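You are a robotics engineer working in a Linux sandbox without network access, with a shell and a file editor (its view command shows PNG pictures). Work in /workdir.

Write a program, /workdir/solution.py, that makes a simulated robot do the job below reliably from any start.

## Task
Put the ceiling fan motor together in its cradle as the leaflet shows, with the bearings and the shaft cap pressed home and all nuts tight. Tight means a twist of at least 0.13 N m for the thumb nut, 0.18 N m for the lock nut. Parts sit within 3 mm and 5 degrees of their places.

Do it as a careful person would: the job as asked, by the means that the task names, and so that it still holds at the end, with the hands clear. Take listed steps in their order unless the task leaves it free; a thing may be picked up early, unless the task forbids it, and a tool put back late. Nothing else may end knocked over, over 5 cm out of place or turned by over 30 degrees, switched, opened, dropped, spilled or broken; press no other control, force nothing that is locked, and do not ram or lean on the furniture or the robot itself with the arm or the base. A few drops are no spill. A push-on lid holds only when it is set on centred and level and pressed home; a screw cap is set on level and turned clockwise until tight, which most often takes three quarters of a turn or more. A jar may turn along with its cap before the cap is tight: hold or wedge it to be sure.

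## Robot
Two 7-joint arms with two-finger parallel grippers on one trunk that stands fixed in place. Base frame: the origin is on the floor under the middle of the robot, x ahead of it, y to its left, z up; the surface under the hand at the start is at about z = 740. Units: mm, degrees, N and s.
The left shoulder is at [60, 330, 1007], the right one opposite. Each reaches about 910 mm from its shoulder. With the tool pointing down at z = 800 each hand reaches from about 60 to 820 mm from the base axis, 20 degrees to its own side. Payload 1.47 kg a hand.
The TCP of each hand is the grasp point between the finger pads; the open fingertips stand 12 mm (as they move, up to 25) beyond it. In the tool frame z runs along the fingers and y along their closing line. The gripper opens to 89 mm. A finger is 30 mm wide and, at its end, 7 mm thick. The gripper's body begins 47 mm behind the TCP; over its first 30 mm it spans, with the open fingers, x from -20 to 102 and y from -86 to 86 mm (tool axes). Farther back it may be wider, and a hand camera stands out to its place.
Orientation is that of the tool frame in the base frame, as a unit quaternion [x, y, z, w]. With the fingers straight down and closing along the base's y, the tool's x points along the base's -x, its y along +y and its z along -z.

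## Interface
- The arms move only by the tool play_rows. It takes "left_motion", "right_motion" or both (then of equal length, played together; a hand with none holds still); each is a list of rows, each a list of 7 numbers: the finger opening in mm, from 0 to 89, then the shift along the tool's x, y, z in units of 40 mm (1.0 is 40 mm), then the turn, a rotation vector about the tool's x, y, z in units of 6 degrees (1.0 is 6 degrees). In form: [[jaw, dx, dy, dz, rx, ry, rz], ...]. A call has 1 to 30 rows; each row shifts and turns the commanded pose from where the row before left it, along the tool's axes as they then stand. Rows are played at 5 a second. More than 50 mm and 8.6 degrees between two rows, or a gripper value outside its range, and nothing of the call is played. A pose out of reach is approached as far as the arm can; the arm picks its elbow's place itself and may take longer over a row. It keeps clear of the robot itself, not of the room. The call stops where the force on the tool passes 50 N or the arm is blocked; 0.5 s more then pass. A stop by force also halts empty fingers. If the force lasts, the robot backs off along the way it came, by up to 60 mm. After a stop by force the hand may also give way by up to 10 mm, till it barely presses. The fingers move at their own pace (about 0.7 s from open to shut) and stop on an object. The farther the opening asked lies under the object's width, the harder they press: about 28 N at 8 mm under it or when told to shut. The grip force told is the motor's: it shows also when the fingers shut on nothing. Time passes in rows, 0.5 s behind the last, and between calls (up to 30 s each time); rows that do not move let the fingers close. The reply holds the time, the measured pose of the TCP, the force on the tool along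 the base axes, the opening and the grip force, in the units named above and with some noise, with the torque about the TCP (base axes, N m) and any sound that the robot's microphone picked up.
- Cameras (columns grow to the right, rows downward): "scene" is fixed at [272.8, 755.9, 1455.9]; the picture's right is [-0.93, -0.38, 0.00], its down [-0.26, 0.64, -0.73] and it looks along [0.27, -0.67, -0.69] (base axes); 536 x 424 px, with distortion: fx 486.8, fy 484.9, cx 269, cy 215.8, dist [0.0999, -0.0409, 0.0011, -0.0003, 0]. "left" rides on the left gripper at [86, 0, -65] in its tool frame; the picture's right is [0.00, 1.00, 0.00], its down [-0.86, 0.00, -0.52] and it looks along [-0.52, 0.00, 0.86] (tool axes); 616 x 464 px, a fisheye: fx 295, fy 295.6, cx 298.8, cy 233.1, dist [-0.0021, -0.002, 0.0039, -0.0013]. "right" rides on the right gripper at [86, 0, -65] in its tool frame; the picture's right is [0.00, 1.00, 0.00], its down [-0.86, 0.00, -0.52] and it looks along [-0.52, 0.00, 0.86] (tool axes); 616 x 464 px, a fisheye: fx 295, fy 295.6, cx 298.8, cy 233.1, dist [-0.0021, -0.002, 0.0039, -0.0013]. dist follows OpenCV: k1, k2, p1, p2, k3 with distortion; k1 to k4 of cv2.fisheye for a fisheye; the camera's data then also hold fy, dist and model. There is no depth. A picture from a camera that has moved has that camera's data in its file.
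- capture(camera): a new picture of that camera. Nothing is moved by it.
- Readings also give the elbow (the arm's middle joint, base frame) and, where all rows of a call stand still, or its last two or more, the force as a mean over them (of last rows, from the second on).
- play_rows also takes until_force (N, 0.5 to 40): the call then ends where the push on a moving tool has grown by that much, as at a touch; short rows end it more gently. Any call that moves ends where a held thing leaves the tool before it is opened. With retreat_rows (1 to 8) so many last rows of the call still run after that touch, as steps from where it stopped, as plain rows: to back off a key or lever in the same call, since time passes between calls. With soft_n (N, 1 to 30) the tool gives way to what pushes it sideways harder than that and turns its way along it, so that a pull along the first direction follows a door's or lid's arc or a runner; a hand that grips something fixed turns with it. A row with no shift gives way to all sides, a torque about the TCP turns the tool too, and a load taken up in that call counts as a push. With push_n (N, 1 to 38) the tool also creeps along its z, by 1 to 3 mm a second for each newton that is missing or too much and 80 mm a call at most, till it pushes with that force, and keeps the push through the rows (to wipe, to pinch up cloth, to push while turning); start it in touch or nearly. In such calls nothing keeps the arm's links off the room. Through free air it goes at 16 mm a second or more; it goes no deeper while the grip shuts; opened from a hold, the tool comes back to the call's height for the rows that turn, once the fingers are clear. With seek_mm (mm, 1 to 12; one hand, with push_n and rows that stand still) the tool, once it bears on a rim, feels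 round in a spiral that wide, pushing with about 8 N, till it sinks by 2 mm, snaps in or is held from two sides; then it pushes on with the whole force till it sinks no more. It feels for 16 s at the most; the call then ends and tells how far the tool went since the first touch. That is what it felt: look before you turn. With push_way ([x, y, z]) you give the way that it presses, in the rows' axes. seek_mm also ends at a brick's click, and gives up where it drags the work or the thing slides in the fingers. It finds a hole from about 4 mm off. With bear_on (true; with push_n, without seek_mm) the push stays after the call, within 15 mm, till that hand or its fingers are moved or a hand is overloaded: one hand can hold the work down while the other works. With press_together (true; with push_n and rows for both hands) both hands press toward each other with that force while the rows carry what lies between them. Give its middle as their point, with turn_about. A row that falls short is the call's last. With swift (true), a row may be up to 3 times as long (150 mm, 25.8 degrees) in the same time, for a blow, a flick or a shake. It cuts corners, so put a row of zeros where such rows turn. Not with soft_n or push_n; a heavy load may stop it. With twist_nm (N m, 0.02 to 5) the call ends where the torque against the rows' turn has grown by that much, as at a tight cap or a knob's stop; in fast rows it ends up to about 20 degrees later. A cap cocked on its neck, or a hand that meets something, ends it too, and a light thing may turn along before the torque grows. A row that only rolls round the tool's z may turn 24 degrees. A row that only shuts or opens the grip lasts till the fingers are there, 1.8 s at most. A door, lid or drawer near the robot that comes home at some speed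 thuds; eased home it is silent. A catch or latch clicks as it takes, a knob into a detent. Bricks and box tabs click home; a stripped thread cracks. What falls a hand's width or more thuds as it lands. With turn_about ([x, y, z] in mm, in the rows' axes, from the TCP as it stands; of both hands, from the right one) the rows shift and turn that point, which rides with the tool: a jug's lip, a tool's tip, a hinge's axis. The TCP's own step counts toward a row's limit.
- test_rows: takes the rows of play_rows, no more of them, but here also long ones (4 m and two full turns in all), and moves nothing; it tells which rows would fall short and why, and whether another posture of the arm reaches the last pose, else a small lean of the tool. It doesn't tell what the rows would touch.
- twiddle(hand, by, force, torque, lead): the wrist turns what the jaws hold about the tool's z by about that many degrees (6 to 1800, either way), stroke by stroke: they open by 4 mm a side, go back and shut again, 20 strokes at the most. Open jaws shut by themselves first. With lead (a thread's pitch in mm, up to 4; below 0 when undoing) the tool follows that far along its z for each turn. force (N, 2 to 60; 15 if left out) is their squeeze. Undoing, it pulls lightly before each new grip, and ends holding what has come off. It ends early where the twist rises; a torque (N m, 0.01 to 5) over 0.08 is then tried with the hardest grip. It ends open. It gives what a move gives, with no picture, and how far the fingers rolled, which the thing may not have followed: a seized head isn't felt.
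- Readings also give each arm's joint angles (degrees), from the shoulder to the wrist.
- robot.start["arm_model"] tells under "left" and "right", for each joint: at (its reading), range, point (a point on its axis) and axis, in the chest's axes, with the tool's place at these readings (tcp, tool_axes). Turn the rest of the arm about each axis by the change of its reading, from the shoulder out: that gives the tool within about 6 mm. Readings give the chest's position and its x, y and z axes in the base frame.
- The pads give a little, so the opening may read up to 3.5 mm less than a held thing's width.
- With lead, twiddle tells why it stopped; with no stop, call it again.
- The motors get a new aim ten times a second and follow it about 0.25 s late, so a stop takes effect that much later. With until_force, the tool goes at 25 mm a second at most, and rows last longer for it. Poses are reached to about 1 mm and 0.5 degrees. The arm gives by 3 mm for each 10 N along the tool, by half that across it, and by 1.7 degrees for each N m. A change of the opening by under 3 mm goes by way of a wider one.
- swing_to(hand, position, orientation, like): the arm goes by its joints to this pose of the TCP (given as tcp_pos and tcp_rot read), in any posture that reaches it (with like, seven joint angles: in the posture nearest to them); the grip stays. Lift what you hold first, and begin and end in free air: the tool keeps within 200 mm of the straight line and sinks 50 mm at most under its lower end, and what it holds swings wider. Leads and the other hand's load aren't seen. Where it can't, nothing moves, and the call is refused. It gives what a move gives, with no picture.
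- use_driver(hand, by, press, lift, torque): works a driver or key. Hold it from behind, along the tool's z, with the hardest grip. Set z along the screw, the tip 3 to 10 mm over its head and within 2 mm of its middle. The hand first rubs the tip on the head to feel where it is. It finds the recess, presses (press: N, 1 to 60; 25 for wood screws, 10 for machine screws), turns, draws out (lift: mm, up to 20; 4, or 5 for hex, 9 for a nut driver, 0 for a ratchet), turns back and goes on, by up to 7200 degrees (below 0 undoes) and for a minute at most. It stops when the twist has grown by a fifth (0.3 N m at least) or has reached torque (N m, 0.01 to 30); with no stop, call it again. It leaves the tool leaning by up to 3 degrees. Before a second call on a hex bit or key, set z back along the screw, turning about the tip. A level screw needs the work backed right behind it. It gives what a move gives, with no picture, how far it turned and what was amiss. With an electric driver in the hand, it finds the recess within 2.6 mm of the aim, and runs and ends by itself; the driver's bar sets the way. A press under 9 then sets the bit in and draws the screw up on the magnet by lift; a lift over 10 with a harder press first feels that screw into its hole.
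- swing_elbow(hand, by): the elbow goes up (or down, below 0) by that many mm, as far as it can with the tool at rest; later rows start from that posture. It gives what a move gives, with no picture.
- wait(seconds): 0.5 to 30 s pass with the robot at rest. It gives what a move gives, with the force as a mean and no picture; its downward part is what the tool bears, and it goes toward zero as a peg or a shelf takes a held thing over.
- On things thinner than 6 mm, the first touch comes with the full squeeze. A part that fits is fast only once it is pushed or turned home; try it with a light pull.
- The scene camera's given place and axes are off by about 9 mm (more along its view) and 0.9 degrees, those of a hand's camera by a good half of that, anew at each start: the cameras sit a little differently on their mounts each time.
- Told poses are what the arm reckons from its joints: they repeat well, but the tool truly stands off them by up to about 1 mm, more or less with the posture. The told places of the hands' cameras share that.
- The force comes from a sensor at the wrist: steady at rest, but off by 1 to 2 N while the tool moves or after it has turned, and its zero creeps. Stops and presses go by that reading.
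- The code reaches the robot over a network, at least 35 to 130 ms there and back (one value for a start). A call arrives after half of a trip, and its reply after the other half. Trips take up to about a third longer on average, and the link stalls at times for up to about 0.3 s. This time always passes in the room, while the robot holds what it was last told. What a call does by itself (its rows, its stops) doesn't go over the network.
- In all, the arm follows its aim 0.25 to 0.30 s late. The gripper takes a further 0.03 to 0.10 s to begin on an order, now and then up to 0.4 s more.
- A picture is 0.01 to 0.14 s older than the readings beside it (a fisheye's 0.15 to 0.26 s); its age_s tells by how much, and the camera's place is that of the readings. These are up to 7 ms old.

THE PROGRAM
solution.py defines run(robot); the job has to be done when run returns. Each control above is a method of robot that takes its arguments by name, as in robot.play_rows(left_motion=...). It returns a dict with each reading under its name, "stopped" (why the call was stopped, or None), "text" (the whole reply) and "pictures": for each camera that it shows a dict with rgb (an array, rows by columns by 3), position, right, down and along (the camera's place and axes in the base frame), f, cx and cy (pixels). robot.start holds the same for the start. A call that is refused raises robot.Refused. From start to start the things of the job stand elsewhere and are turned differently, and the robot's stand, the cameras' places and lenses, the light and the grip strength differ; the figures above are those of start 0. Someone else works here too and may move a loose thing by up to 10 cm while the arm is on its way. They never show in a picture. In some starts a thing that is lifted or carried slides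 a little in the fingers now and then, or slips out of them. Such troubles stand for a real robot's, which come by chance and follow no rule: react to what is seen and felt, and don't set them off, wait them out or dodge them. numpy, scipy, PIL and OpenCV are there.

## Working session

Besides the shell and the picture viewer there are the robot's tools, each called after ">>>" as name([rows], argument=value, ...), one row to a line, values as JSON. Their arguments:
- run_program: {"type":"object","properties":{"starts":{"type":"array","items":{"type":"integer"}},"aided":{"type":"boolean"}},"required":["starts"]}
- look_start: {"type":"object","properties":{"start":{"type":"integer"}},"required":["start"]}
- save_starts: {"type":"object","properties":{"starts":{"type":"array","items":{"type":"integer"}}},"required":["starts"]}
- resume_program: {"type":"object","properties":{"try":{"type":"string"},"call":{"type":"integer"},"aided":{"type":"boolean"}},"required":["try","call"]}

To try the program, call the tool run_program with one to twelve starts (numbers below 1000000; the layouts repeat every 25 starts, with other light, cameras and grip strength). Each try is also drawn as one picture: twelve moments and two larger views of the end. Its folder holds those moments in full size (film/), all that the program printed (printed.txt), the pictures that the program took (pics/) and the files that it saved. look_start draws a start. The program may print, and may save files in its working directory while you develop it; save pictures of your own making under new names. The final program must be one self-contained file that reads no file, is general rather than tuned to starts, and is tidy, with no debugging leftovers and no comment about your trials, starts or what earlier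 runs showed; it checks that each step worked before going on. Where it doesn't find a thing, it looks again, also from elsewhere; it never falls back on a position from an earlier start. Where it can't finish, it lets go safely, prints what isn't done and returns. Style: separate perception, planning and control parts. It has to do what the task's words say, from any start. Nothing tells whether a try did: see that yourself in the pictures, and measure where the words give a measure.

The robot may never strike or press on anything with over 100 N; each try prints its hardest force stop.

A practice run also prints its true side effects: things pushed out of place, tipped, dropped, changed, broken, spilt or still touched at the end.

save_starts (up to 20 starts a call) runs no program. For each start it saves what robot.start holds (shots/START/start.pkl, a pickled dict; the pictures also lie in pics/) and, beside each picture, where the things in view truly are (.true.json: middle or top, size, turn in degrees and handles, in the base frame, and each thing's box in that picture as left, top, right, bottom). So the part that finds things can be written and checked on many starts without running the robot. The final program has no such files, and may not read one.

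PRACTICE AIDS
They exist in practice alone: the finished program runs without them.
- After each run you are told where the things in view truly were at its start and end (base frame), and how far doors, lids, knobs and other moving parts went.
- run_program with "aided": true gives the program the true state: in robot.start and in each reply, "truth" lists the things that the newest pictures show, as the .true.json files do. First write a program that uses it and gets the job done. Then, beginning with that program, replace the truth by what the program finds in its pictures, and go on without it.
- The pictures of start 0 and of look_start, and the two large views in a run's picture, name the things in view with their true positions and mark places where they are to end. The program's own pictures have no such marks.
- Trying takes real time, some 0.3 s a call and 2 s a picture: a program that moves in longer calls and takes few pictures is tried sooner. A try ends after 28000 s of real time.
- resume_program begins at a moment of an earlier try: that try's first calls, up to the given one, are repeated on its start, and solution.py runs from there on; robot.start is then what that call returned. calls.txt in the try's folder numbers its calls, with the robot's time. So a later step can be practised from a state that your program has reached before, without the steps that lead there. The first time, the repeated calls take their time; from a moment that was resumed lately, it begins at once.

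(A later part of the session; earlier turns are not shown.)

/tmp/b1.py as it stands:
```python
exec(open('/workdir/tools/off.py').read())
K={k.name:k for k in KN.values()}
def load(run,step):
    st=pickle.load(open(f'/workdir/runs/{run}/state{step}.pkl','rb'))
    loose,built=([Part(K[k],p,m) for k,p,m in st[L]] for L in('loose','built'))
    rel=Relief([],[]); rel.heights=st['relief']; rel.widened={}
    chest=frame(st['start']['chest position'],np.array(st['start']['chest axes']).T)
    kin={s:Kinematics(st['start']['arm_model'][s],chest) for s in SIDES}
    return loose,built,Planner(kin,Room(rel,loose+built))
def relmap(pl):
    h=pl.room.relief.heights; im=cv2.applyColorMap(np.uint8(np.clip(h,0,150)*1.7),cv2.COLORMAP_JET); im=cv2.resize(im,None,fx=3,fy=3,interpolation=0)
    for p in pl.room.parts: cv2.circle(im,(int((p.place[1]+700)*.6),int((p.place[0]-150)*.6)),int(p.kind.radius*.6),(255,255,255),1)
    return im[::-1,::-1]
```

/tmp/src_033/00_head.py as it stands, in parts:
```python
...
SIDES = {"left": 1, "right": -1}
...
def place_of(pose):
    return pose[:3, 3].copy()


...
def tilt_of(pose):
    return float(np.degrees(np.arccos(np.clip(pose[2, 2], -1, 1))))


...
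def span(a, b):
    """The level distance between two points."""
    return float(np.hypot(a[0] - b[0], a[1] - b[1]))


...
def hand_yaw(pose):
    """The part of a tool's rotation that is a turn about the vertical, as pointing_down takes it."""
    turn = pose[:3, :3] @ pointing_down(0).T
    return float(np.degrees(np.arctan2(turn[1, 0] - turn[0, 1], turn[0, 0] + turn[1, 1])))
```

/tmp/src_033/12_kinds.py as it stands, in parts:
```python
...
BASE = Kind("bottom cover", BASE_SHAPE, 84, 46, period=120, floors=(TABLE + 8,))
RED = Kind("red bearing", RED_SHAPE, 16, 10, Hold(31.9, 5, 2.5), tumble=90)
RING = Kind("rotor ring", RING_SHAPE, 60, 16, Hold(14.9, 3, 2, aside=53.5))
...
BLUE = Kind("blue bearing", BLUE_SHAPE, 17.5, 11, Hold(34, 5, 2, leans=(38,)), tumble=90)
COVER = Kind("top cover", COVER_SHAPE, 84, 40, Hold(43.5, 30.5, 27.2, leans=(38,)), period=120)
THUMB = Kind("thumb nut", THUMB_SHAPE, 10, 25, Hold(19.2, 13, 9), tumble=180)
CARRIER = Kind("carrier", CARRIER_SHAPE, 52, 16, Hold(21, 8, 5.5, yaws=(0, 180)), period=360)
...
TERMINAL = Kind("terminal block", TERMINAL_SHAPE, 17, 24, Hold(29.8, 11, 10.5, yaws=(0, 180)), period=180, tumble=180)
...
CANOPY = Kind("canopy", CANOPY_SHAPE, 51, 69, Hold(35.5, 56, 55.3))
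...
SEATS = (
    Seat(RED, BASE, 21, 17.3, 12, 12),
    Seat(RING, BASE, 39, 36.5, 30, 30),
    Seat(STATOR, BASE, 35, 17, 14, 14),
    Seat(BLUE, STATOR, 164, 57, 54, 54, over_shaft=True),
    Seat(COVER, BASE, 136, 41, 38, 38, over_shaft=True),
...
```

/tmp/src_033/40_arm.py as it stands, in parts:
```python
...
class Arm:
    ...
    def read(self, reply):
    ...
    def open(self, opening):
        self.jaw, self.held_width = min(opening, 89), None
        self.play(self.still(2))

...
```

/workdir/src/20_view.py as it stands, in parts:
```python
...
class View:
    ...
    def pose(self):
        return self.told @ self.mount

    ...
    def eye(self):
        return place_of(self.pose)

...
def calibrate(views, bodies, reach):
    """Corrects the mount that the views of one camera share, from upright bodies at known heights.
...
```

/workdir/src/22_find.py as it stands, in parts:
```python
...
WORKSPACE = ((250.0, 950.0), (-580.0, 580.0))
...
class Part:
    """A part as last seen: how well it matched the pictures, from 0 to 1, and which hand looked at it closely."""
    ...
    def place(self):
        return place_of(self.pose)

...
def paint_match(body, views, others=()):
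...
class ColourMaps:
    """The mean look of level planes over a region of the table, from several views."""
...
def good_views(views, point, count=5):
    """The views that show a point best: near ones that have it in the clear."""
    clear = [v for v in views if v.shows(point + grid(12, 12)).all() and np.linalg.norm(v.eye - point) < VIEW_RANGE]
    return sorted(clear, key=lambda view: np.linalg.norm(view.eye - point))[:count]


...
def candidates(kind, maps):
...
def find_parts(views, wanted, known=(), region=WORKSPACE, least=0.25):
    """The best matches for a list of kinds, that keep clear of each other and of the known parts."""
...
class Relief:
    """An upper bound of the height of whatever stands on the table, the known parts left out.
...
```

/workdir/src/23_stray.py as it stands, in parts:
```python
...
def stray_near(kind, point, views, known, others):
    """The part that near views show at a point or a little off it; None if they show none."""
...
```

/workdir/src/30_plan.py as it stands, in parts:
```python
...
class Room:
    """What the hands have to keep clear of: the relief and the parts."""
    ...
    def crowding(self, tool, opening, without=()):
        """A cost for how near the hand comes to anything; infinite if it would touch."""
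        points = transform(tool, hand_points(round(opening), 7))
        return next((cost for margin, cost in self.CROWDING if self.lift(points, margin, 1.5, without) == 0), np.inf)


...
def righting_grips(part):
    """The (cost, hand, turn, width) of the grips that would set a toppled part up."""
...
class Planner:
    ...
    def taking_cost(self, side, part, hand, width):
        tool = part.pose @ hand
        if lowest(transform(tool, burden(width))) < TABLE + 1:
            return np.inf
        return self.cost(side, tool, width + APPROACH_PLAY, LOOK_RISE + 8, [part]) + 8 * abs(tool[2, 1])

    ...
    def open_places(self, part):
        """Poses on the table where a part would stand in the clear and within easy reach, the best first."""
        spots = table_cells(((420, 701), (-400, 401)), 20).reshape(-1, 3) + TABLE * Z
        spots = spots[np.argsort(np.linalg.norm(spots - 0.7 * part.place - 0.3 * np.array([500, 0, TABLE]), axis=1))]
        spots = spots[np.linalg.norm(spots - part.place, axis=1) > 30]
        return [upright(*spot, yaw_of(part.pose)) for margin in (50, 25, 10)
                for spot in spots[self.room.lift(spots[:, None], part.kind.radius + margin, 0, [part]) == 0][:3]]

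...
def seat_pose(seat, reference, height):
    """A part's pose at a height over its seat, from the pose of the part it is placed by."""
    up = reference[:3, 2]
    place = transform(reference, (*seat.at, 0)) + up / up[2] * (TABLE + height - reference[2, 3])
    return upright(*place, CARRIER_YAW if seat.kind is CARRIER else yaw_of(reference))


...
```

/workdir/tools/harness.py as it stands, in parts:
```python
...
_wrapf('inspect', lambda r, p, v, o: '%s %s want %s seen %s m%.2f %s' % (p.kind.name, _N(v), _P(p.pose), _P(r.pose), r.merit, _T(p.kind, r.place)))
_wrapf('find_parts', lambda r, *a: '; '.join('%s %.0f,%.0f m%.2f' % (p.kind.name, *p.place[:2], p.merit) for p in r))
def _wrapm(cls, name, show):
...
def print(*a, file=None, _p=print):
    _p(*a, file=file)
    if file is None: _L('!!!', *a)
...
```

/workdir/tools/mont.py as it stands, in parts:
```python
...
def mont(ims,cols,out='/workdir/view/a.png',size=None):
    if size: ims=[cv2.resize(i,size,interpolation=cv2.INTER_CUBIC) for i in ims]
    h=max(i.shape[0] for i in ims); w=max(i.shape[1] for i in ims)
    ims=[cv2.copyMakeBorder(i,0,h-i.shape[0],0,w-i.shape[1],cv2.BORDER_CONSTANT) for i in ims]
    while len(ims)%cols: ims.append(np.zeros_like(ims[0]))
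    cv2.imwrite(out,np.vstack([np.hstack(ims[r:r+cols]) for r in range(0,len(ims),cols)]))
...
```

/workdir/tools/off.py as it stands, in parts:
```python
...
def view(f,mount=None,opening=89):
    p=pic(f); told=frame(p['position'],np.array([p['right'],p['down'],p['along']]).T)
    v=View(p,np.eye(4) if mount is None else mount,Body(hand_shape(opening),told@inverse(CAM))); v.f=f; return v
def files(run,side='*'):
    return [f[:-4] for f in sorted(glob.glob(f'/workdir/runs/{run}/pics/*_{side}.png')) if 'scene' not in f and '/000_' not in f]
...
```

>>> run_program(starts=[700,701,703,704,705,710,712,713,715,723], aided=false)

```text
start 700: the program ran to its end; ended at 1628 s after 1068 calls; force stops 0; side effects: none; picture: runs/033_start700/film.png
truly, at the start (base frame, mm): rotor ring middle [711.0, 403.0, 748.0], turned -102.0 degrees; wound fan stator middle [725.0, 140.0, 825.0], turned -90.0 degrees; top cover middle [420.0, 312.0, 760.0], turned 12.0 degrees; capacitor carrier middle [548.0, -84.0, 748.0], turned -87.0 degrees; round capacitor middle [763.0, -196.0, 762.0], turned -70.0 degrees; terminal block middle [709.0, -244.0, 752.0], turned 94.0 degrees; canopy middle [589.0, -246.0, 774.0], turned -95.0 degrees; thumb nut middle [462.0, 43.0, 752.0], turned 96.0 degrees; thumb nut middle [477.0, 139.0, 752.0], turned 152.0 degrees; thumb nut middle [463.0, -92.0, 752.0], turned 140.0 degrees; red bearing middle [416.0, 85.0, 745.0], turned -180.0 degrees; blue bearing middle [703.0, -126.0, 745.0], turned 5.0 degrees; lock nut middle [432.0, -272.0, 747.0], turned -127.0 degrees; shaft cap middle [718.0, -49.0, 747.0], turned -34.0 degrees; bottom cover middle [591.0, 70.0, 771.0], turned -90.0 degrees; wooden stator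 ring middle [725.0, 140.0, 750.0], turned -90.0 degrees
truly, at the end (base frame, mm): wound fan stator middle [583.0, 70.0, 829.0], turned -108.0 degrees; top cover middle [579.0, 78.0, 798.0], turned 28.0 degrees; capacitor carrier middle [583.0, 70.0, 831.0], turned -89.0 degrees; round capacitor middle [584.0, 42.0, 848.0], turned -54.0 degrees; terminal block middle [582.0, 100.0, 838.0], turned 91.0 degrees; canopy middle [583.0, 71.0, 860.0], turned -65.0 degrees; thumb nut middle [548.0, 136.0, 795.0], turned 78.0 degrees; thumb nut middle [656.0, 68.0, 795.0], turned 116.0 degrees; thumb nut middle [543.0, 8.0, 795.0], turned 111.0 degrees; lock nut middle [583.0, 70.0, 846.0], turned -139.0 degrees; shaft cap middle [583.0, 70.0, 902.0], turned -15.0 degrees; black knob nut middle [502.0, -520.0, 858.0], turned -90.0 degrees; bearing bridge middle [502.0, -560.0, 837.0], turned -90.0 degrees; black knob nut middle [502.0, -600.0, 858.0], turned -90.0 degrees; new armature middle [502.0, -560.0, 807.0], turned -90.0 degrees; mixer motor frame middle [502.0, -560.0, 802.0], turned -90.0 degrees

start 701: the program ran to its end; ended at 1680 s after 1042 calls; force stops 0; side effects: none; picture: runs/033_start701/film.png
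truly, at the start (base frame, mm): rotor ring middle [760.0, 362.0, 748.0], turned -14.0 degrees; wound fan stator middle [713.0, 148.0, 825.0], turned -93.0 degrees; top cover middle [467.0, 219.0, 760.0], turned -6.0 degrees; capacitor carrier middle [592.0, -156.0, 748.0], turned -83.0 degrees; round capacitor middle [599.0, 142.0, 762.0], turned 171.0 degrees; terminal block middle [458.0, -125.0, 752.0], turned -113.0 degrees; canopy middle [643.0, -310.0, 774.0], turned -126.0 degrees; thumb nut middle [470.0, -338.0, 752.0], turned -42.0 degrees; thumb nut middle [470.0, -69.0, 752.0], turned 42.0 degrees; thumb nut middle [408.0, 87.0, 752.0], turned 105.0 degrees; red bearing middle [590.0, 201.0, 745.0], turned -108.0 degrees; blue bearing middle [698.0, -124.0, 745.0], turned 177.0 degrees; lock nut middle [491.0, -257.0, 747.0], turned 2.0 degrees; shaft cap middle [710.0, -171.0, 747.0], turned 162.0 degrees; bottom cover middle [591.0, 20.0, 771.0], turned -90.0 degrees; wooden stator ring middle [713.0, 148.0, 750.0], turned -93.0 degrees
truly, at the end (base frame, mm): wound fan stator middle [583.0, 20.0, 829.0], turned -110.0 degrees; top cover middle [592.0, 20.0, 798.0], turned -92.0 degrees; capacitor carrier middle [583.0, 19.0, 831.0], turned -88.0 degrees; round capacitor middle [583.0, -9.0, 848.0], turned 158.0 degrees; terminal block middle [581.0, 49.0, 838.0], turned -89.0 degrees; canopy middle [583.0, 19.0, 860.0], turned -93.0 degrees; thumb nut middle [548.0, 86.0, 795.0], turned -25.0 degrees; thumb nut middle [543.0, -42.0, 795.0], turned 32.0 degrees; thumb nut middle [656.0, 17.0, 795.0], turned 87.0 degrees; lock nut middle [583.0, 20.0, 846.0], turned -17.0 degrees; shaft cap middle [583.0, 20.0, 902.0], turned 180.0 degrees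; black knob nut middle [502.0, -570.0, 858.0], turned -90.0 degrees; bearing bridge middle [502.0, -610.0, 837.0], turned -90.0 degrees; black knob nut middle [502.0, -650.0, 858.0], turned -90.0 degrees; new armature middle [502.0, -610.0, 807.0], turned -90.0 degrees; mixer motor frame middle [502.0, -610.0, 802.0], turned -90.0 degrees

start 703: the program ran to its end; ended at 1900 s after 1142 calls; force stops 0; side effects: none; picture: runs/033_start703/film.png
truly, at the start (base frame, mm): rotor ring middle [814.0, 319.0, 748.0], turned -57.0 degrees; wound fan stator middle [717.0, 148.0, 825.0], turned -107.0 degrees; top cover middle [525.0, 223.0, 760.0], turned 55.0 degrees; capacitor carrier middle [587.0, -210.0, 748.0], turned -90.0 degrees; round capacitor middle [573.0, -385.0, 762.0], turned -103.0 degrees; terminal block middle [480.0, -160.0, 752.0], turned 58.0 degrees; canopy middle [825.0, -347.0, 774.0], turned 152.0 degrees; thumb nut middle [713.0, -130.0, 752.0], turned -86.0 degrees; thumb nut middle [387.0, 57.0, 752.0], turned -98.0 degrees; thumb nut middle [668.0, -229.0, 752.0], turned 136.0 degrees; red bearing middle [721.0, -239.0, 745.0], turned -33.0 degrees; blue bearing middle [640.0, -341.0, 745.0], turned -159.0 degrees; lock nut middle [468.0, -75.0, 747.0], turned 12.0 degrees; shaft cap middle [504.0, -281.0, 747.0], turned -23.0 degrees; bottom cover middle [591.0, -30.0, 771.0], turned -90.0 degrees; black knob nut middle [502.0, -620.0, 858.0], turned -90.0 degrees
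truly, at the end (base frame, mm): wound fan stator middle [583.0, -30.0, 829.0], turned -125.0 degrees; top cover middle [579.0, -22.0, 798.0], turned 30.0 degrees; capacitor carrier middle [583.0, -30.0, 831.0], turned -90.0 degrees; round capacitor middle [583.0, -58.0, 848.0], turned -71.0 degrees; terminal block middle [583.0, 0.0, 838.0], turned 90.0 degrees; canopy middle [583.0, -29.0, 860.0], turned -179.0 degrees; thumb nut middle [657.0, -30.0, 795.0], turned -126.0 degrees; thumb nut middle [546.0, 34.0, 795.0], turned -139.0 degrees; thumb nut middle [545.0, -94.0, 795.0], turned 114.0 degrees; lock nut middle [583.0, -30.0, 846.0], turned -16.0 degrees; shaft cap middle [583.0, -30.0, 902.0], turned 7.0 degrees; black knob nut middle [502.0, -620.0, 858.0], turned -90.0 degrees; bearing bridge middle [502.0, -660.0, 837.0], turned -90.0 degrees; clamp disc middle [537.0, 495.0, 747.0], turned -90.0 degrees; black knob nut middle [502.0, -700.0, 858.0], turned -90.0 degrees; nylon spacer middle [507.0, 405.0, 746.0], turned -90.0 degrees
top cover: the part slipped out of the fingers
lock nut: the left arm fell short by 9 mm: out of reach

start 704: the program ran to its end; ended at 1436 s after 933 calls; force stops 0; side effects: none; picture: runs/033_start704/film.png
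truly, at the start (base frame, mm): rotor ring middle [870.0, 308.0, 748.0], turned -119.0 degrees; wound fan stator middle [729.0, 24.0, 825.0], turned -91.0 degrees; top cover middle [480.0, 209.0, 760.0], turned 92.0 degrees; capacitor carrier middle [633.0, -235.0, 748.0], turned 163.0 degrees; round capacitor middle [474.0, -16.0, 762.0], turned -51.0 degrees; terminal block middle [355.0, -91.0, 752.0], turned -112.0 degrees; canopy middle [487.0, -299.0, 774.0], turned -168.0 degrees; thumb nut middle [436.0, -437.0, 752.0], turned 171.0 degrees; thumb nut middle [732.0, -291.0, 752.0], turned 43.0 degrees; thumb nut middle [484.0, -81.0, 752.0], turned -127.0 degrees; red bearing middle [752.0, -236.0, 745.0], turned -8.0 degrees; blue bearing middle [727.0, -374.0, 745.0], turned 137.0 degrees; lock nut middle [438.0, -66.0, 747.0], turned -152.0 degrees; shaft cap middle [556.0, -436.0, 747.0], turned 99.0 degrees; bottom cover middle [591.0, -30.0, 771.0], turned -90.0 degrees; nylon spacer middle [507.0, 405.0, 746.0], turned -90.0 degrees
truly, at the end (base frame, mm): wound fan stator middle [583.0, -30.0, 829.0], turned -103.0 degrees; top cover middle [578.0, -22.0, 798.0], turned 30.0 degrees; capacitor carrier middle [633.0, -235.0, 748.0], turned 163.0 degrees; round capacitor middle [474.0, -16.0, 762.0], turned -51.0 degrees; terminal block middle [355.0, -91.0, 752.0], turned -112.0 degrees; canopy middle [487.0, -299.0, 774.0], turned -168.0 degrees; thumb nut middle [436.0, -437.0, 752.0], turned 171.0 degrees; thumb nut middle [732.0, -291.0, 752.0], turned 43.0 degrees; thumb nut middle [484.0, -139.0, 750.0], turned -51.0 degrees; lock nut middle [438.0, -66.0, 747.0], turned -152.0 degrees; shaft cap middle [556.0, -436.0, 747.0], turned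 99.0 degrees; black knob nut middle [502.0, -620.0, 858.0], turned -90.0 degrees; bearing bridge middle [502.0, -660.0, 837.0], turned -90.0 degrees; clamp disc middle [537.0, 495.0, 747.0], turned -90.0 degrees; black knob nut middle [502.0, -700.0, 858.0], turned -90.0 degrees; nylon spacer middle [507.0, 405.0, 746.0], turned -90.0 degrees
rotor ring: the part slipped out of the fingers
thumb nut: no hand can take the thumb nut
thumb nut: no hand can take the thumb nut
thumb nut: no hand can take the thumb nut
thumb nut: no hand can take the thumb nut
thumb nut: no hand can take the thumb nut
thumb nut: no hand can take the thumb nut
thumb nut: no hand can take the thumb nut
thumb nut: no hand can take the thumb nut
Stopped, as the thumb nut could not be fitted. Not done: thumb nut, thumb nut, thumb nut, carrier, lock nut, terminal block, capacitor, canopy, shaft cap.

start 705: the program ran to its end; ended at 2155 s after 1273 calls; force stops 0; side effects: none; picture: runs/033_start705/film.png
truly, at the start (base frame, mm): rotor ring middle [765.0, 326.0, 748.0], turned -92.0 degrees; wound fan stator middle [671.0, 186.0, 825.0], turned -104.0 degrees; top cover middle [473.0, 202.0, 760.0], turned -86.0 degrees; capacitor carrier middle [578.0, -184.0, 748.0], turned -81.0 degrees; round capacitor middle [796.0, -303.0, 762.0], turned -51.0 degrees; terminal block middle [483.0, -12.0, 752.0], turned 66.0 degrees; canopy middle [581.0, -346.0, 774.0], turned -77.0 degrees; thumb nut middle [316.0, -223.0, 752.0], turned 142.0 degrees; thumb nut middle [552.0, 86.0, 752.0], turned -148.0 degrees; thumb nut middle [461.0, -352.0, 752.0], turned -110.0 degrees; red bearing middle [754.0, -43.0, 745.0], turned -43.0 degrees; blue bearing middle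 [692.0, -209.0, 745.0], turned -164.0 degrees; lock nut middle [745.0, -338.0, 747.0], turned 36.0 degrees; shaft cap middle [461.0, -234.0, 747.0], turned 57.0 degrees; bottom cover middle [591.0, -30.0, 771.0], turned -90.0 degrees; black knob nut middle [502.0, -620.0, 858.0], turned -90.0 degrees
truly, at the end (base frame, mm): wound fan stator middle [582.0, -31.0, 829.0], turned -119.0 degrees; top cover middle [592.0, -32.0, 798.0], turned -92.0 degrees; capacitor carrier middle [582.0, -30.0, 831.0], turned -89.0 degrees; round capacitor middle [796.0, -303.0, 762.0], turned -51.0 degrees; terminal block middle [483.0, -12.0, 752.0], turned 66.0 degrees; canopy middle [581.0, -346.0, 774.0], turned -77.0 degrees; thumb nut middle [543.0, -93.0, 795.0], turned 112.0 degrees; thumb nut middle [548.0, 35.0, 795.0], turned -179.0 degrees; thumb nut middle [657.0, -34.0, 795.0], turned -107.0 degrees; lock nut middle [582.0, -31.0, 846.0], turned 13.0 degrees; shaft cap middle [461.0, -234.0, 747.0], turned 57.0 degrees; black knob nut middle [502.0, -620.0, 858.0], turned -90.0 degrees; bearing bridge middle [502.0, -660.0, 837.0], turned -90.0 degrees; clamp disc middle [537.0, 495.0, 747.0], turned -90.0 degrees; black knob nut middle [502.0, -700.0, 858.0], turned -90.0 degrees; nylon spacer middle [507.0, 405.0, 746.0], turned -90.0 degrees
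rotor ring: the part slipped out of the fingers
terminal block: no hand can take the terminal block
terminal block: no hand can take the terminal block
terminal block: no hand can take the terminal block
terminal block: no hand can take the terminal block
terminal block: no hand can take the terminal block
terminal block: no hand can take the terminal block
terminal block: no hand can take the terminal block
terminal block: no hand can take the terminal block
Stopped, as the terminal block could not be fitted. Not done: terminal block, capacitor, canopy, shaft cap.

start 710: the program ran to its end; ended at 1040 s after 705 calls; force stops 0; side effects: none; picture: runs/033_start710/film.png
truly, at the start (base frame, mm): rotor ring middle [841.0, 398.0, 748.0], turned 2.0 degrees; wound fan stator middle [725.0, 209.0, 825.0], turned -96.0 degrees; top cover middle [496.0, 338.0, 760.0], turned 74.0 degrees; capacitor carrier middle [554.0, -121.0, 748.0], turned -79.0 degrees; round capacitor middle [458.0, 51.0, 762.0], turned -118.0 degrees; terminal block middle [618.0, -260.0, 752.0], turned 85.0 degrees; canopy middle [342.0, -266.0, 774.0], turned 160.0 degrees; thumb nut middle [541.0, -289.0, 752.0], turned -154.0 degrees; thumb nut middle [738.0, 11.0, 752.0], turned -65.0 degrees; thumb nut middle [693.0, -103.0, 752.0], turned 22.0 degrees; red bearing middle [446.0, 115.0, 745.0], turned 100.0 degrees; blue bearing middle [724.0, -304.0, 745.0], turned -47.0 degrees; lock nut middle [744.0, -98.0, 747.0], turned -149.0 degrees; shaft cap middle [335.0, -54.0, 747.0], turned -110.0 degrees; bottom cover middle [591.0, 70.0, 771.0], turned -90.0 degrees; black knob nut middle [502.0, -520.0, 858.0], turned -90.0 degrees
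truly, at the end (base frame, mm): wound fan stator middle [583.0, 70.0, 829.0], turned -110.0 degrees; top cover middle [578.0, 78.0, 798.0], turned 30.0 degrees; capacitor carrier middle [554.0, -121.0, 748.0], turned -79.0 degrees; round capacitor middle [458.0, 51.0, 762.0], turned -118.0 degrees; terminal block middle [618.0, -260.0, 752.0], turned 85.0 degrees; canopy middle [342.0, -266.0, 774.0], turned 160.0 degrees; thumb nut middle [541.0, -289.0, 752.0], turned -154.0 degrees; thumb nut middle [700.0, -67.0, 750.0], turned -21.0 degrees; thumb nut middle [693.0, -103.0, 752.0], turned 22.0 degrees; lock nut middle [744.0, -98.0, 747.0], turned -149.0 degrees; shaft cap middle [335.0, -54.0, 747.0], turned -110.0 degrees; black knob nut middle [502.0, -520.0, 858.0], turned -90.0 degrees; bearing bridge middle [502.0, -560.0, 837.0], turned -90.0 degrees; black knob nut middle [502.0, -600.0, 858.0], turned -90.0 degrees; new armature middle [502.0, -560.0, 807.0], turned -90.0 degrees; mixer motor frame middle [502.0, -560.0, 802.0], turned -90.0 degrees
thumb nut: the thumb nut is not between the fingers
thumb nut: no hand can take the thumb nut
thumb nut: no hand can take the thumb nut
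thumb nut: no hand can take the thumb nut
thumb nut: no hand can take the thumb nut
thumb nut: no hand can take the thumb nut
thumb nut: no hand can take the thumb nut
thumb nut: no hand can take the thumb nut
Stopped, as the thumb nut could not be fitted. Not done: thumb nut, thumb nut, thumb nut, carrier, lock nut, terminal block, capacitor, canopy, shaft cap.

start 712: the program ran to its end; ended at 1733 s after 1094 calls; force stops 0; side effects: none; picture: runs/033_start712/film.png
truly, at the start (base frame, mm): rotor ring middle [707.0, 419.0, 748.0], turned 167.0 degrees; wound fan stator middle [700.0, 252.0, 825.0], turned -64.0 degrees; top cover middle [453.0, 308.0, 760.0], turned 43.0 degrees; capacitor carrier middle [498.0, -185.0, 748.0], turned 32.0 degrees; round capacitor middle [870.0, -124.0, 762.0], turned -78.0 degrees; terminal block middle [759.0, 59.0, 752.0], turned 31.0 degrees; canopy middle [358.0, -242.0, 774.0], turned 178.0 degrees; thumb nut middle [394.0, 45.0, 752.0], turned -99.0 degrees; thumb nut middle [613.0, -222.0, 752.0], turned -170.0 degrees; thumb nut middle [621.0, -326.0, 752.0], turned -20.0 degrees; red bearing middle [468.0, 130.0, 745.0], turned -104.0 degrees; blue bearing middle [781.0, -257.0, 745.0], turned -167.0 degrees; lock nut middle [443.0, 66.0, 747.0], turned 111.0 degrees; shaft cap middle [551.0, -322.0, 747.0], turned -139.0 degrees; bottom cover middle [591.0, 70.0, 771.0], turned -90.0 degrees; black knob nut middle [502.0, -520.0, 858.0], turned -90.0 degrees
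truly, at the end (base frame, mm): wound fan stator middle [583.0, 70.0, 829.0], turned -86.0 degrees; top cover middle [579.0, 78.0, 798.0], turned 29.0 degrees; capacitor carrier middle [583.0, 70.0, 831.0], turned -93.0 degrees; round capacitor middle [581.0, 41.0, 848.0], turned -19.0 degrees; terminal block middle [584.0, 101.0, 839.0], turned -93.0 degrees; canopy middle [583.0, 71.0, 860.0], turned -170.0 degrees; thumb nut middle [656.0, 68.0, 795.0], turned -118.0 degrees; thumb nut middle [547.0, 135.0, 795.0], turned -169.0 degrees; thumb nut middle [544.0, 7.0, 795.0], turned -50.0 degrees; lock nut middle [583.0, 70.0, 846.0], turned 53.0 degrees; shaft cap middle [583.0, 70.0, 902.0], turned -112.0 degrees; black knob nut middle [502.0, -520.0, 858.0], turned -90.0 degrees; bearing bridge middle [502.0, -560.0, 837.0], turned -90.0 degrees; black knob nut middle [502.0, -600.0, 858.0], turned -90.0 degrees; new armature middle [502.0, -560.0, 807.0], turned -90.0 degrees; mixer motor frame middle [502.0, -560.0, 802.0], turned -90.0 degrees
terminal block: the terminal block is not where it was

start 713: the program ran to its end; ended at 1939 s after 1221 calls; force stops 0; side effects: none; picture: runs/033_start713/film.png
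truly, at the start (base frame, mm): rotor ring middle [728.0, 416.0, 748.0], turned -120.0 degrees; wound fan stator middle [726.0, 166.0, 825.0], turned -97.0 degrees; top cover middle [391.0, 281.0, 760.0], turned 56.0 degrees; capacitor carrier middle [544.0, -100.0, 748.0], turned 60.0 degrees; round capacitor middle [702.0, 4.0, 762.0], turned -85.0 degrees; terminal block middle [703.0, -83.0, 752.0], turned -64.0 degrees; canopy middle [579.0, -274.0, 774.0], turned -71.0 degrees; thumb nut middle [442.0, 111.0, 752.0], turned -158.0 degrees; thumb nut middle [394.0, -85.0, 752.0], turned -107.0 degrees; thumb nut middle [700.0, -227.0, 752.0], turned 48.0 degrees; red bearing middle [647.0, 280.0, 745.0], turned 73.0 degrees; blue bearing middle [542.0, 190.0, 745.0], turned 114.0 degrees; lock nut middle [376.0, -280.0, 747.0], turned -25.0 degrees; shaft cap middle [452.0, -241.0, 747.0], turned 44.0 degrees; bottom cover middle [591.0, 70.0, 771.0], turned -90.0 degrees; black knob nut middle [502.0, -520.0, 858.0], turned -90.0 degrees
truly, at the end (base frame, mm): wound fan stator middle [582.0, 71.0, 829.0], turned -112.0 degrees; top cover middle [577.0, 78.0, 798.0], turned 29.0 degrees; capacitor carrier middle [582.0, 70.0, 831.0], turned -89.0 degrees; round capacitor middle [583.0, 42.0, 848.0], turned -84.0 degrees; terminal block middle [582.0, 99.0, 838.0], turned -90.0 degrees; canopy middle [583.0, 71.0, 860.0], turned -39.0 degrees; thumb nut middle [656.0, 69.0, 795.0], turned 170.0 degrees; thumb nut middle [546.0, 135.0, 795.0], turned -107.0 degrees; thumb nut middle [544.0, 7.0, 795.0], turned 40.0 degrees; lock nut middle [582.0, 71.0, 846.0], turned -37.0 degrees; shaft cap middle [582.0, 71.0, 902.0], turned 57.0 degrees; black knob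 nut middle [502.0, -520.0, 858.0], turned -90.0 degrees; bearing bridge middle [502.0, -560.0, 837.0], turned -90.0 degrees; black knob nut middle [502.0, -600.0, 858.0], turned -90.0 degrees; new armature middle [502.0, -560.0, 807.0], turned -90.0 degrees; mixer motor frame middle [502.0, -560.0, 802.0], turned -90.0 degrees
terminal block: the terminal block is not between the fingers
terminal block: the terminal block is not where it was

start 715: the program ran to its end; ended at 1669 s after 1038 calls; force stops 0; side effects: none; picture: runs/033_start715/film.png
truly, at the start (base frame, mm): rotor ring middle [738.0, 394.0, 748.0], turned 0.0 degrees; wound fan stator middle [716.0, 233.0, 825.0], turned -95.0 degrees; top cover middle [511.0, 278.0, 760.0], turned 66.0 degrees; capacitor carrier middle [690.0, -74.0, 748.0], turned 177.0 degrees; round capacitor middle [710.0, -225.0, 762.0], turned 164.0 degrees; terminal block middle [439.0, -106.0, 752.0], turned -89.0 degrees; canopy middle [447.0, -309.0, 774.0], turned 171.0 degrees; thumb nut middle [321.0, -137.0, 752.0], turned 0.0 degrees; thumb nut middle [546.0, -37.0, 752.0], turned 49.0 degrees; thumb nut middle [669.0, -267.0, 752.0], turned 90.0 degrees; red bearing middle [525.0, -92.0, 745.0], turned -6.0 degrees; blue bearing middle [582.0, -178.0, 745.0], turned -172.0 degrees; lock nut middle [838.0, -201.0, 747.0], turned -165.0 degrees; shaft cap middle [492.0, -160.0, 747.0], turned -100.0 degrees; black knob nut middle [502.0, -520.0, 858.0], turned -90.0 degrees; bearing bridge middle [502.0, -560.0, 837.0], turned -90.0 degrees
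truly, at the end (base frame, mm): wound fan stator middle [583.0, 71.0, 829.0], turned -111.0 degrees; top cover middle [579.0, 79.0, 798.0], turned 29.0 degrees; capacitor carrier middle [583.0, 71.0, 831.0], turned -90.0 degrees; round capacitor middle [583.0, 42.0, 848.0], turned -167.0 degrees; terminal block middle [583.0, 100.0, 838.0], turned -90.0 degrees; canopy middle [583.0, 71.0, 860.0], turned -151.0 degrees; thumb nut middle [544.0, 7.0, 795.0], turned 4.0 degrees; thumb nut middle [657.0, 69.0, 795.0], turned 65.0 degrees; thumb nut middle [547.0, 135.0, 795.0], turned 105.0 degrees; lock nut middle [583.0, 71.0, 846.0], turned -177.0 degrees; shaft cap middle [583.0, 71.0, 902.0], turned -83.0 degrees; black knob nut middle [502.0, -520.0, 858.0], turned -90.0 degrees; bearing bridge middle [502.0, -560.0, 837.0], turned -90.0 degrees; black knob nut middle [502.0, -600.0, 858.0], turned -90.0 degrees; new armature middle [502.0, -560.0, 807.0], turned -90.0 degrees; mixer motor frame middle [502.0, -560.0, 802.0], turned -90.0 degrees

start 723: the program ran to its end; ended at 2807 s after 1551 calls; force stops 0; side effects: none; picture: runs/033_start723/film.png
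truly, at the start (base frame, mm): rotor ring middle [733.0, 420.0, 748.0], turned 104.0 degrees; wound fan stator middle [739.0, 277.0, 825.0], turned -77.0 degrees; top cover middle [538.0, 279.0, 760.0], turned 86.0 degrees; capacitor carrier middle [600.0, -117.0, 748.0], turned -89.0 degrees; round capacitor middle [464.0, 91.0, 762.0], turned 179.0 degrees; terminal block middle [403.0, -239.0, 752.0], turned 165.0 degrees; canopy middle [687.0, -282.0, 774.0], turned 165.0 degrees; thumb nut middle [394.0, -71.0, 752.0], turned 156.0 degrees; thumb nut middle [476.0, 14.0, 752.0], turned 76.0 degrees; thumb nut middle [750.0, -50.0, 752.0], turned 138.0 degrees; red bearing middle [796.0, -114.0, 745.0], turned 120.0 degrees; blue bearing middle [769.0, 71.0, 745.0], turned -116.0 degrees; lock nut middle [500.0, -83.0, 747.0], turned 146.0 degrees; shaft cap middle [508.0, 96.0, 747.0], turned -150.0 degrees; bottom cover middle [641.0, 70.0, 771.0], turned -90.0 degrees; black knob nut middle [552.0, -520.0, 858.0], turned -90.0 degrees
truly, at the end (base frame, mm): wound fan stator middle [632.0, 70.0, 829.0], turned -92.0 degrees; top cover middle [627.0, 79.0, 798.0], turned 30.0 degrees; capacitor carrier middle [633.0, 70.0, 831.0], turned -90.0 degrees; round capacitor middle [464.0, 91.0, 762.0], turned 179.0 degrees; terminal block middle [403.0, -239.0, 752.0], turned 165.0 degrees; canopy middle [687.0, -282.0, 774.0], turned 165.0 degrees; thumb nut middle [595.0, 135.0, 795.0], turned 158.0 degrees; thumb nut middle [706.0, 71.0, 795.0], turned 56.0 degrees; thumb nut middle [595.0, 7.0, 795.0], turned 124.0 degrees; lock nut middle [632.0, 70.0, 846.0], turned 102.0 degrees; shaft cap middle [508.0, 96.0, 747.0], turned -150.0 degrees; black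 knob nut middle [552.0, -520.0, 858.0], turned -89.0 degrees; bearing bridge middle [552.0, -560.0, 837.0], turned -90.0 degrees; black knob nut middle [552.0, -600.0, 858.0], turned -90.0 degrees; new armature middle [552.0, -560.0, 807.0], turned -91.0 degrees; mixer motor frame middle [552.0, -560.0, 802.0], turned -90.0 degrees
rotor ring: the rotor ring is not between the fingers
terminal block: no hand can take the terminal block
terminal block: no hand can take the terminal block
terminal block: the hand met something at the terminal block
terminal block: the terminal block is not where it was
terminal block: no hand can take the terminal block
terminal block: the right arm fell short by 18 mm: out of reach
terminal block: the terminal block is not where it was
terminal block: the terminal block is not where it was
Stopped, as the terminal block could not be fitted. Not done: terminal block, capacitor, canopy, shaft cap.
```

```bash
cd /workdir; cat > /tmp/d1.py <<'EOF'
exec(open('/tmp/b1.py').read())
from multiprocessing import Pool
cv2.setNumThreads(1)
def fl(run): return sorted(files(run),key=lambda f:int(f.split('/')[-1].split('_')[0]))
def acquaint(run):
    F=fl(run); side=lambda f:f.split('_')[-1]; M={s:np.eye(4) for s in SIDES}
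    V=[view(f,M[side(f)]) for f in F[:16]]
    views={s:[v for v in V[:8] if side(v.f)==s] for s in SIDES}
    base=max([b for s in SIDES for b in find_parts(views[s],[BASE],least=0.18)],key=lambda p:p.merit)
    for s in SIDES:
        c=[v for v in V[8:] if side(v.f)==s][:4]; base.pose=calibrate(c,[base.body],30)[0].pose; views[s]+=c
    ev=views['left']+views['right']
    marks=find_parts(ev,[RED,RING,BLUE,COVER,CARRIER,CANOPY],[base])
    for s in SIDES: base.pose=calibrate(views[s],[p.body for p in [base,*marks]],9)[0].pose
    pickle.dump((M,base.pose),open(f'/tmp/acq_{run}.pkl','wb'))
    maps=ColourMaps(ev,WORKSPACE)
    return run,[(p.place.round()[:2],round(p.merit,2),round(paint_match(p.body,good_views(ev,p.place+24*Z)),2)) for p in candidates(TERMINAL,maps)[:4]]
if __name__=='__main__':
    with Pool(2) as pool:
        for r in pool.imap(acquaint,['033_start723','033_start704','033_start710','033_start705']): print(r,flush=True)
EOF
time python3 /tmp/d1.py; for s in 723 704 710 705; do ls runs/033_start$s/pics/*.png | sed 's/.*\///; s/.png//; s/_left/l/; s/_right/r/' | sort -n | tail -32 | tr '\n' ' '; echo; done
```

```text
('033_start723', [(array([ 512., -586.]), 0.48, 0.83), (array([ 403., -238.]), 0.43, 0.89), (array([ 512., -552.]), 0.23, 0.54), (array([ 519., -505.]), 0.15, 0.55)])
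('033_start704', [(array([357., -91.]), 0.44, 0.98), (array([ 431., -439.]), 0.11, 0.21), (array([ 733., -283.]), 0.09, 0.2), (array([705.,  12.]), 0.08, 0.59)])
('033_start710', [(array([ 618., -261.]), 0.44, 0.99), (array([ 461., -586.]), 0.27, 0.85), (array([ 469., -507.]), 0.22, 0.64), (array([ 457., -548.]), 0.2, 0.64)])
('033_start705', [(array([483., -11.]), 0.28, 0.38), (array([ 317., -228.]), 0.11, 0.16), (array([ 466., -347.]), 0.1, 0.2), (array([586.,  43.]), 0.1, 0.0)])
1458l 1461l 1466r 1469r 1472r 1475r 1482r 1488r 1494r 1500r 1506r 1512r 1518r 1524r 1531r 1537r 1543r 1549r 1560r 1566l 1569l 1572l 1575l 1580r 1583r 1586r 1589r 1596r 1603r 1609r 1615r 1621r 
845r 848r 851r 854r 862r 868r 874r 880r 886l 889l 892l 895l 900r 903r 906r 910r 917r 923r 929r 935r 941l 944l 947l 950l 956r 959r 962r 965r 972r 978r 984r 990r 
609r 612r 615r 618r 626r 632r 638r 644r 650l 653l 656l 660l 665r 668r 671r 674r 681r 687r 694r 700r 706l 709l 712l 715l 720r 723r 727r 730r 737r 743r 749r 755r 
1194r 1197r 1200r 1203r 1210r 1216r 1222r 1228r 1234l 1237l 1241l 1244l 1249r 1252r 1255r 1258r 1265r 1271r 1277r 1283r 1289l 1292l 1295l 1298l 1303r 1307r 1310r 1313r 1320r 1326r 1332r 1338r 
real	0m37.850s
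user	1m12.126s
sys	0m0.413s
```

View /workdir/runs/033_start723/film.png

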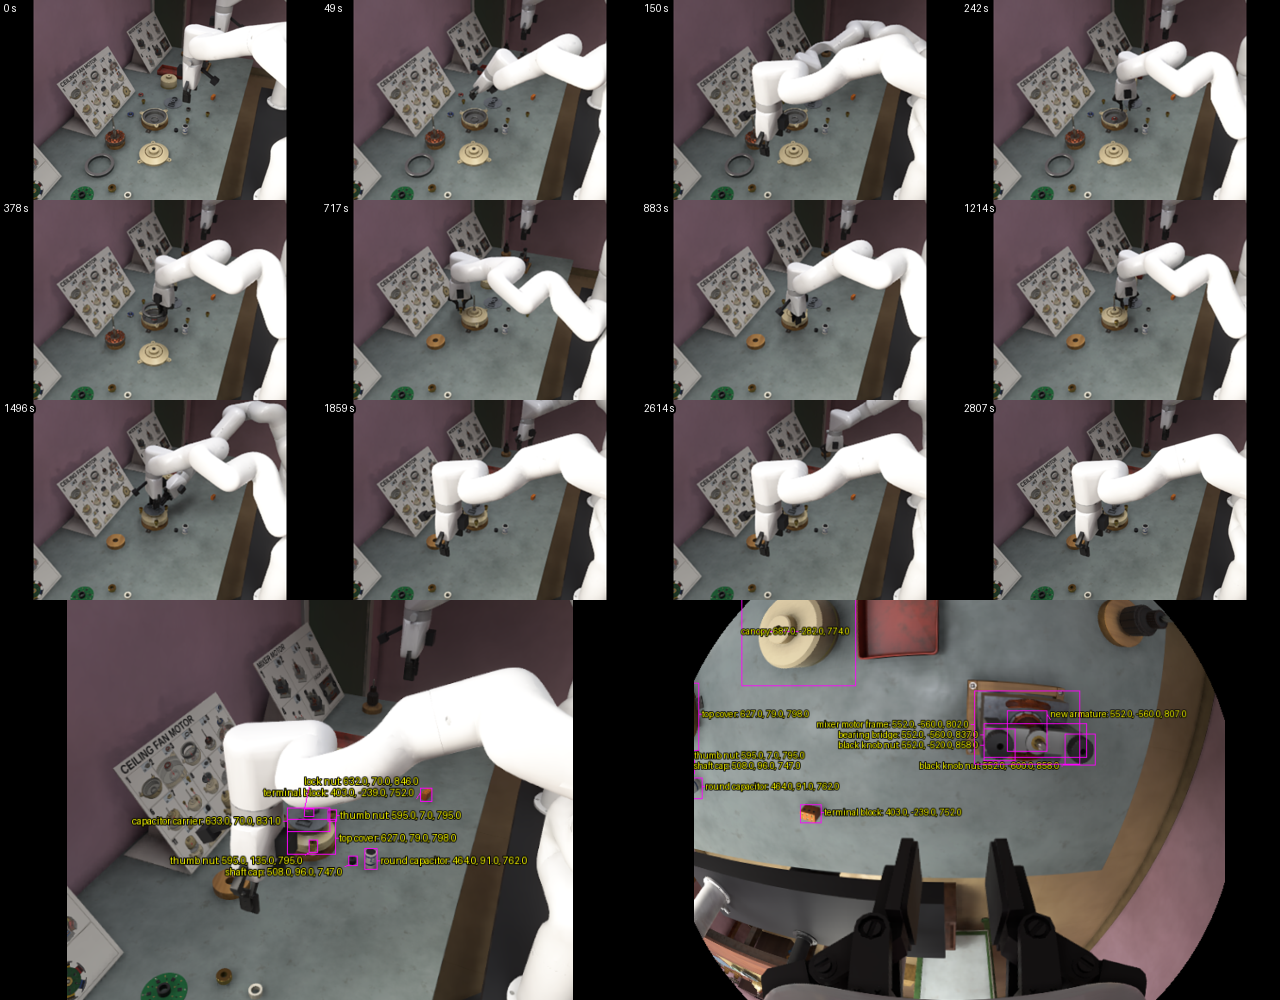

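```bash
cd /workdir; cat > /tmp/d2.py <<'EOF'
exec(open('/tmp/d1.py').read().split("if __name__")[0])
CASE={'033_start704':(THUMB,(484,-139,750),5),'033_start710':(THUMB,(700,-67,750),5),'033_start705':(TERMINAL,(483,-12,752),10)}
def state(run):
    kind,pt,step=CASE[run]; M,bp=pickle.load(open(f'/tmp/acq_{run}.pkl','rb')); F=fl(run)[-12:]
    V=[view(f,M[f.split('_')[-1]]) for f in F]; base=Part(BASE,bp)
    built=[base]+[Part(s.kind,seat_pose(s,bp,s.home)) for s in SEATS[:step]]
    need=[s.kind for s in SEATS[step:]]
    loose=find_parts(V[:8],need,built); out=run+' '+'; '.join('%s %.0f,%.0f m%.2f'%(p.kind.name[:6],*p.place[:2],p.merit) for p in loose)
    loose=[p for p in loose if span(p.place,pt)>15]
    part=stray_near(kind,np.array(pt,float),V[8:],loose+built,[p.body for p in built]); out+='\n found %s m%.2f'%(P(part.pose),part.merit)
    loose.append(part); rel=Relief(V[:8],loose+built)
    pickle.dump(([(p.kind.name,p.pose,p.merit) for p in loose],[(p.kind.name,p.pose,p.merit) for p in built],rel.heights),open(f'/tmp/st_{run}.pkl','wb'))
    return out
def get(run):
    l,b,h=pickle.load(open(f'/tmp/st_{run}.pkl','rb')); l,b=([Part(K[k],p,m) for k,p,m in L] for L in (l,b)); rel=Relief([],[]); rel.heights=h
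    return l,b,Planner(KIN,Room(rel,l+b))
if __name__=='__main__':
    with Pool(2) as pool:
        for r in pool.imap(state,list(CASE)): print(r,flush=True)
    ims=[]
    for run in CASE:
        l,b,pl=get(run); p=l[-1]; sp=pl.open_places(p); print(run,len(sp),[place_of(s)[:2] for s in sp[:3]])
        if p.toppled:
            G=list(righting_grips(p)); print(len(G),[(round(c,1),round(180-tilt_of(p.pose@h)),round(hand_yaw(p.pose@h)),[round(pl.taking_cost(s,p,h,w),1) for s in SIDES],round(pl.room.crowding(p.pose@h,w+16,[p]),1)) for c,h,t,w in G])
        m=relmap(pl); ims.append(cv2.resize(m[100:500,200:650].copy(),(400,356)))
        ims.append(cv2.resize(cv2.imread(fl(run)[-2]+'.png'),(400,356)))
    mont(ims[0::2]+ims[1::2],3)
EOF
time python3 /tmp/d2.py
```

```text
033_start704 shaft  558,-437 m0.71; canopy 488,-299 m0.57; carrie 635,-236 m0.48; lock n 439,-66 m0.46; termin 357,-91 m0.42; thumb  437,-438 m0.42; thumb  734,-292 m0.39; capaci 476,-16 m0.38
 found (475.9 -147.6 749.5 y39.5 t89.4) m0.44
033_start710 canopy 344,-265 m0.63; capaci 459,51 m0.50; shaft  336,-55 m0.48; carrie 554,-122 m0.46; termin 618,-261 m0.43; lock n 744,-98 m0.42; thumb  693,-104 m0.39; thumb  541,-290 m0.38
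 found (695.8 -79.9 750.6 y-111.2 t92.7) m0.40
033_start705 shaft  461,-233 m0.64; canopy 580,-345 m0.57; capaci 796,-300 m0.32; termin 483,-11 m0.32
 found (483.3 -12.7 740.0 y-113.7 t0.0) m0.49
033_start704 9 [array([ 440., -140.]), array([ 520., -160.]), array([ 440., -160.])]
6 [(np.float64(12.1), 35, 39, [np.float64(inf), np.float64(inf)], inf), (np.float64(5.8), 45, 39, [np.float64(inf), np.float64(inf)], inf), (np.float64(2.4), 55, 39, [np.float64(inf), np.float64(inf)], inf), (np.float64(2.8), 30, -141, [np.float64(inf), np.float64(inf)], inf), (np.float64(5.3), 20, -141, [np.float64(inf), np.float64(inf)], inf), (np.float64(12.0), 10, -141, [np.float64(inf), np.float64(inf)], inf)]
033_start710 9 [array([660., -40.]), array([680., -20.]), array([700., -20.])]
4 [(np.float64(7.5), 45, 69, [np.float64(inf), np.float64(inf)], 0.3), (np.float64(3.1), 55, 69, [np.float64(inf), np.float64(inf)], 0.8), (np.float64(3.5), 30, -111, [np.float64(inf), np.float64(inf)], 0.3), (np.float64(7.2), 20, -111, [np.float64(inf), np.float64(inf)], 0.3)]
033_start705 9 [array([460.,  20.]), array([440.,   0.]), array([440., -20.])]
real	0m26.065s
user	0m36.380s
sys	0m0.343s
```

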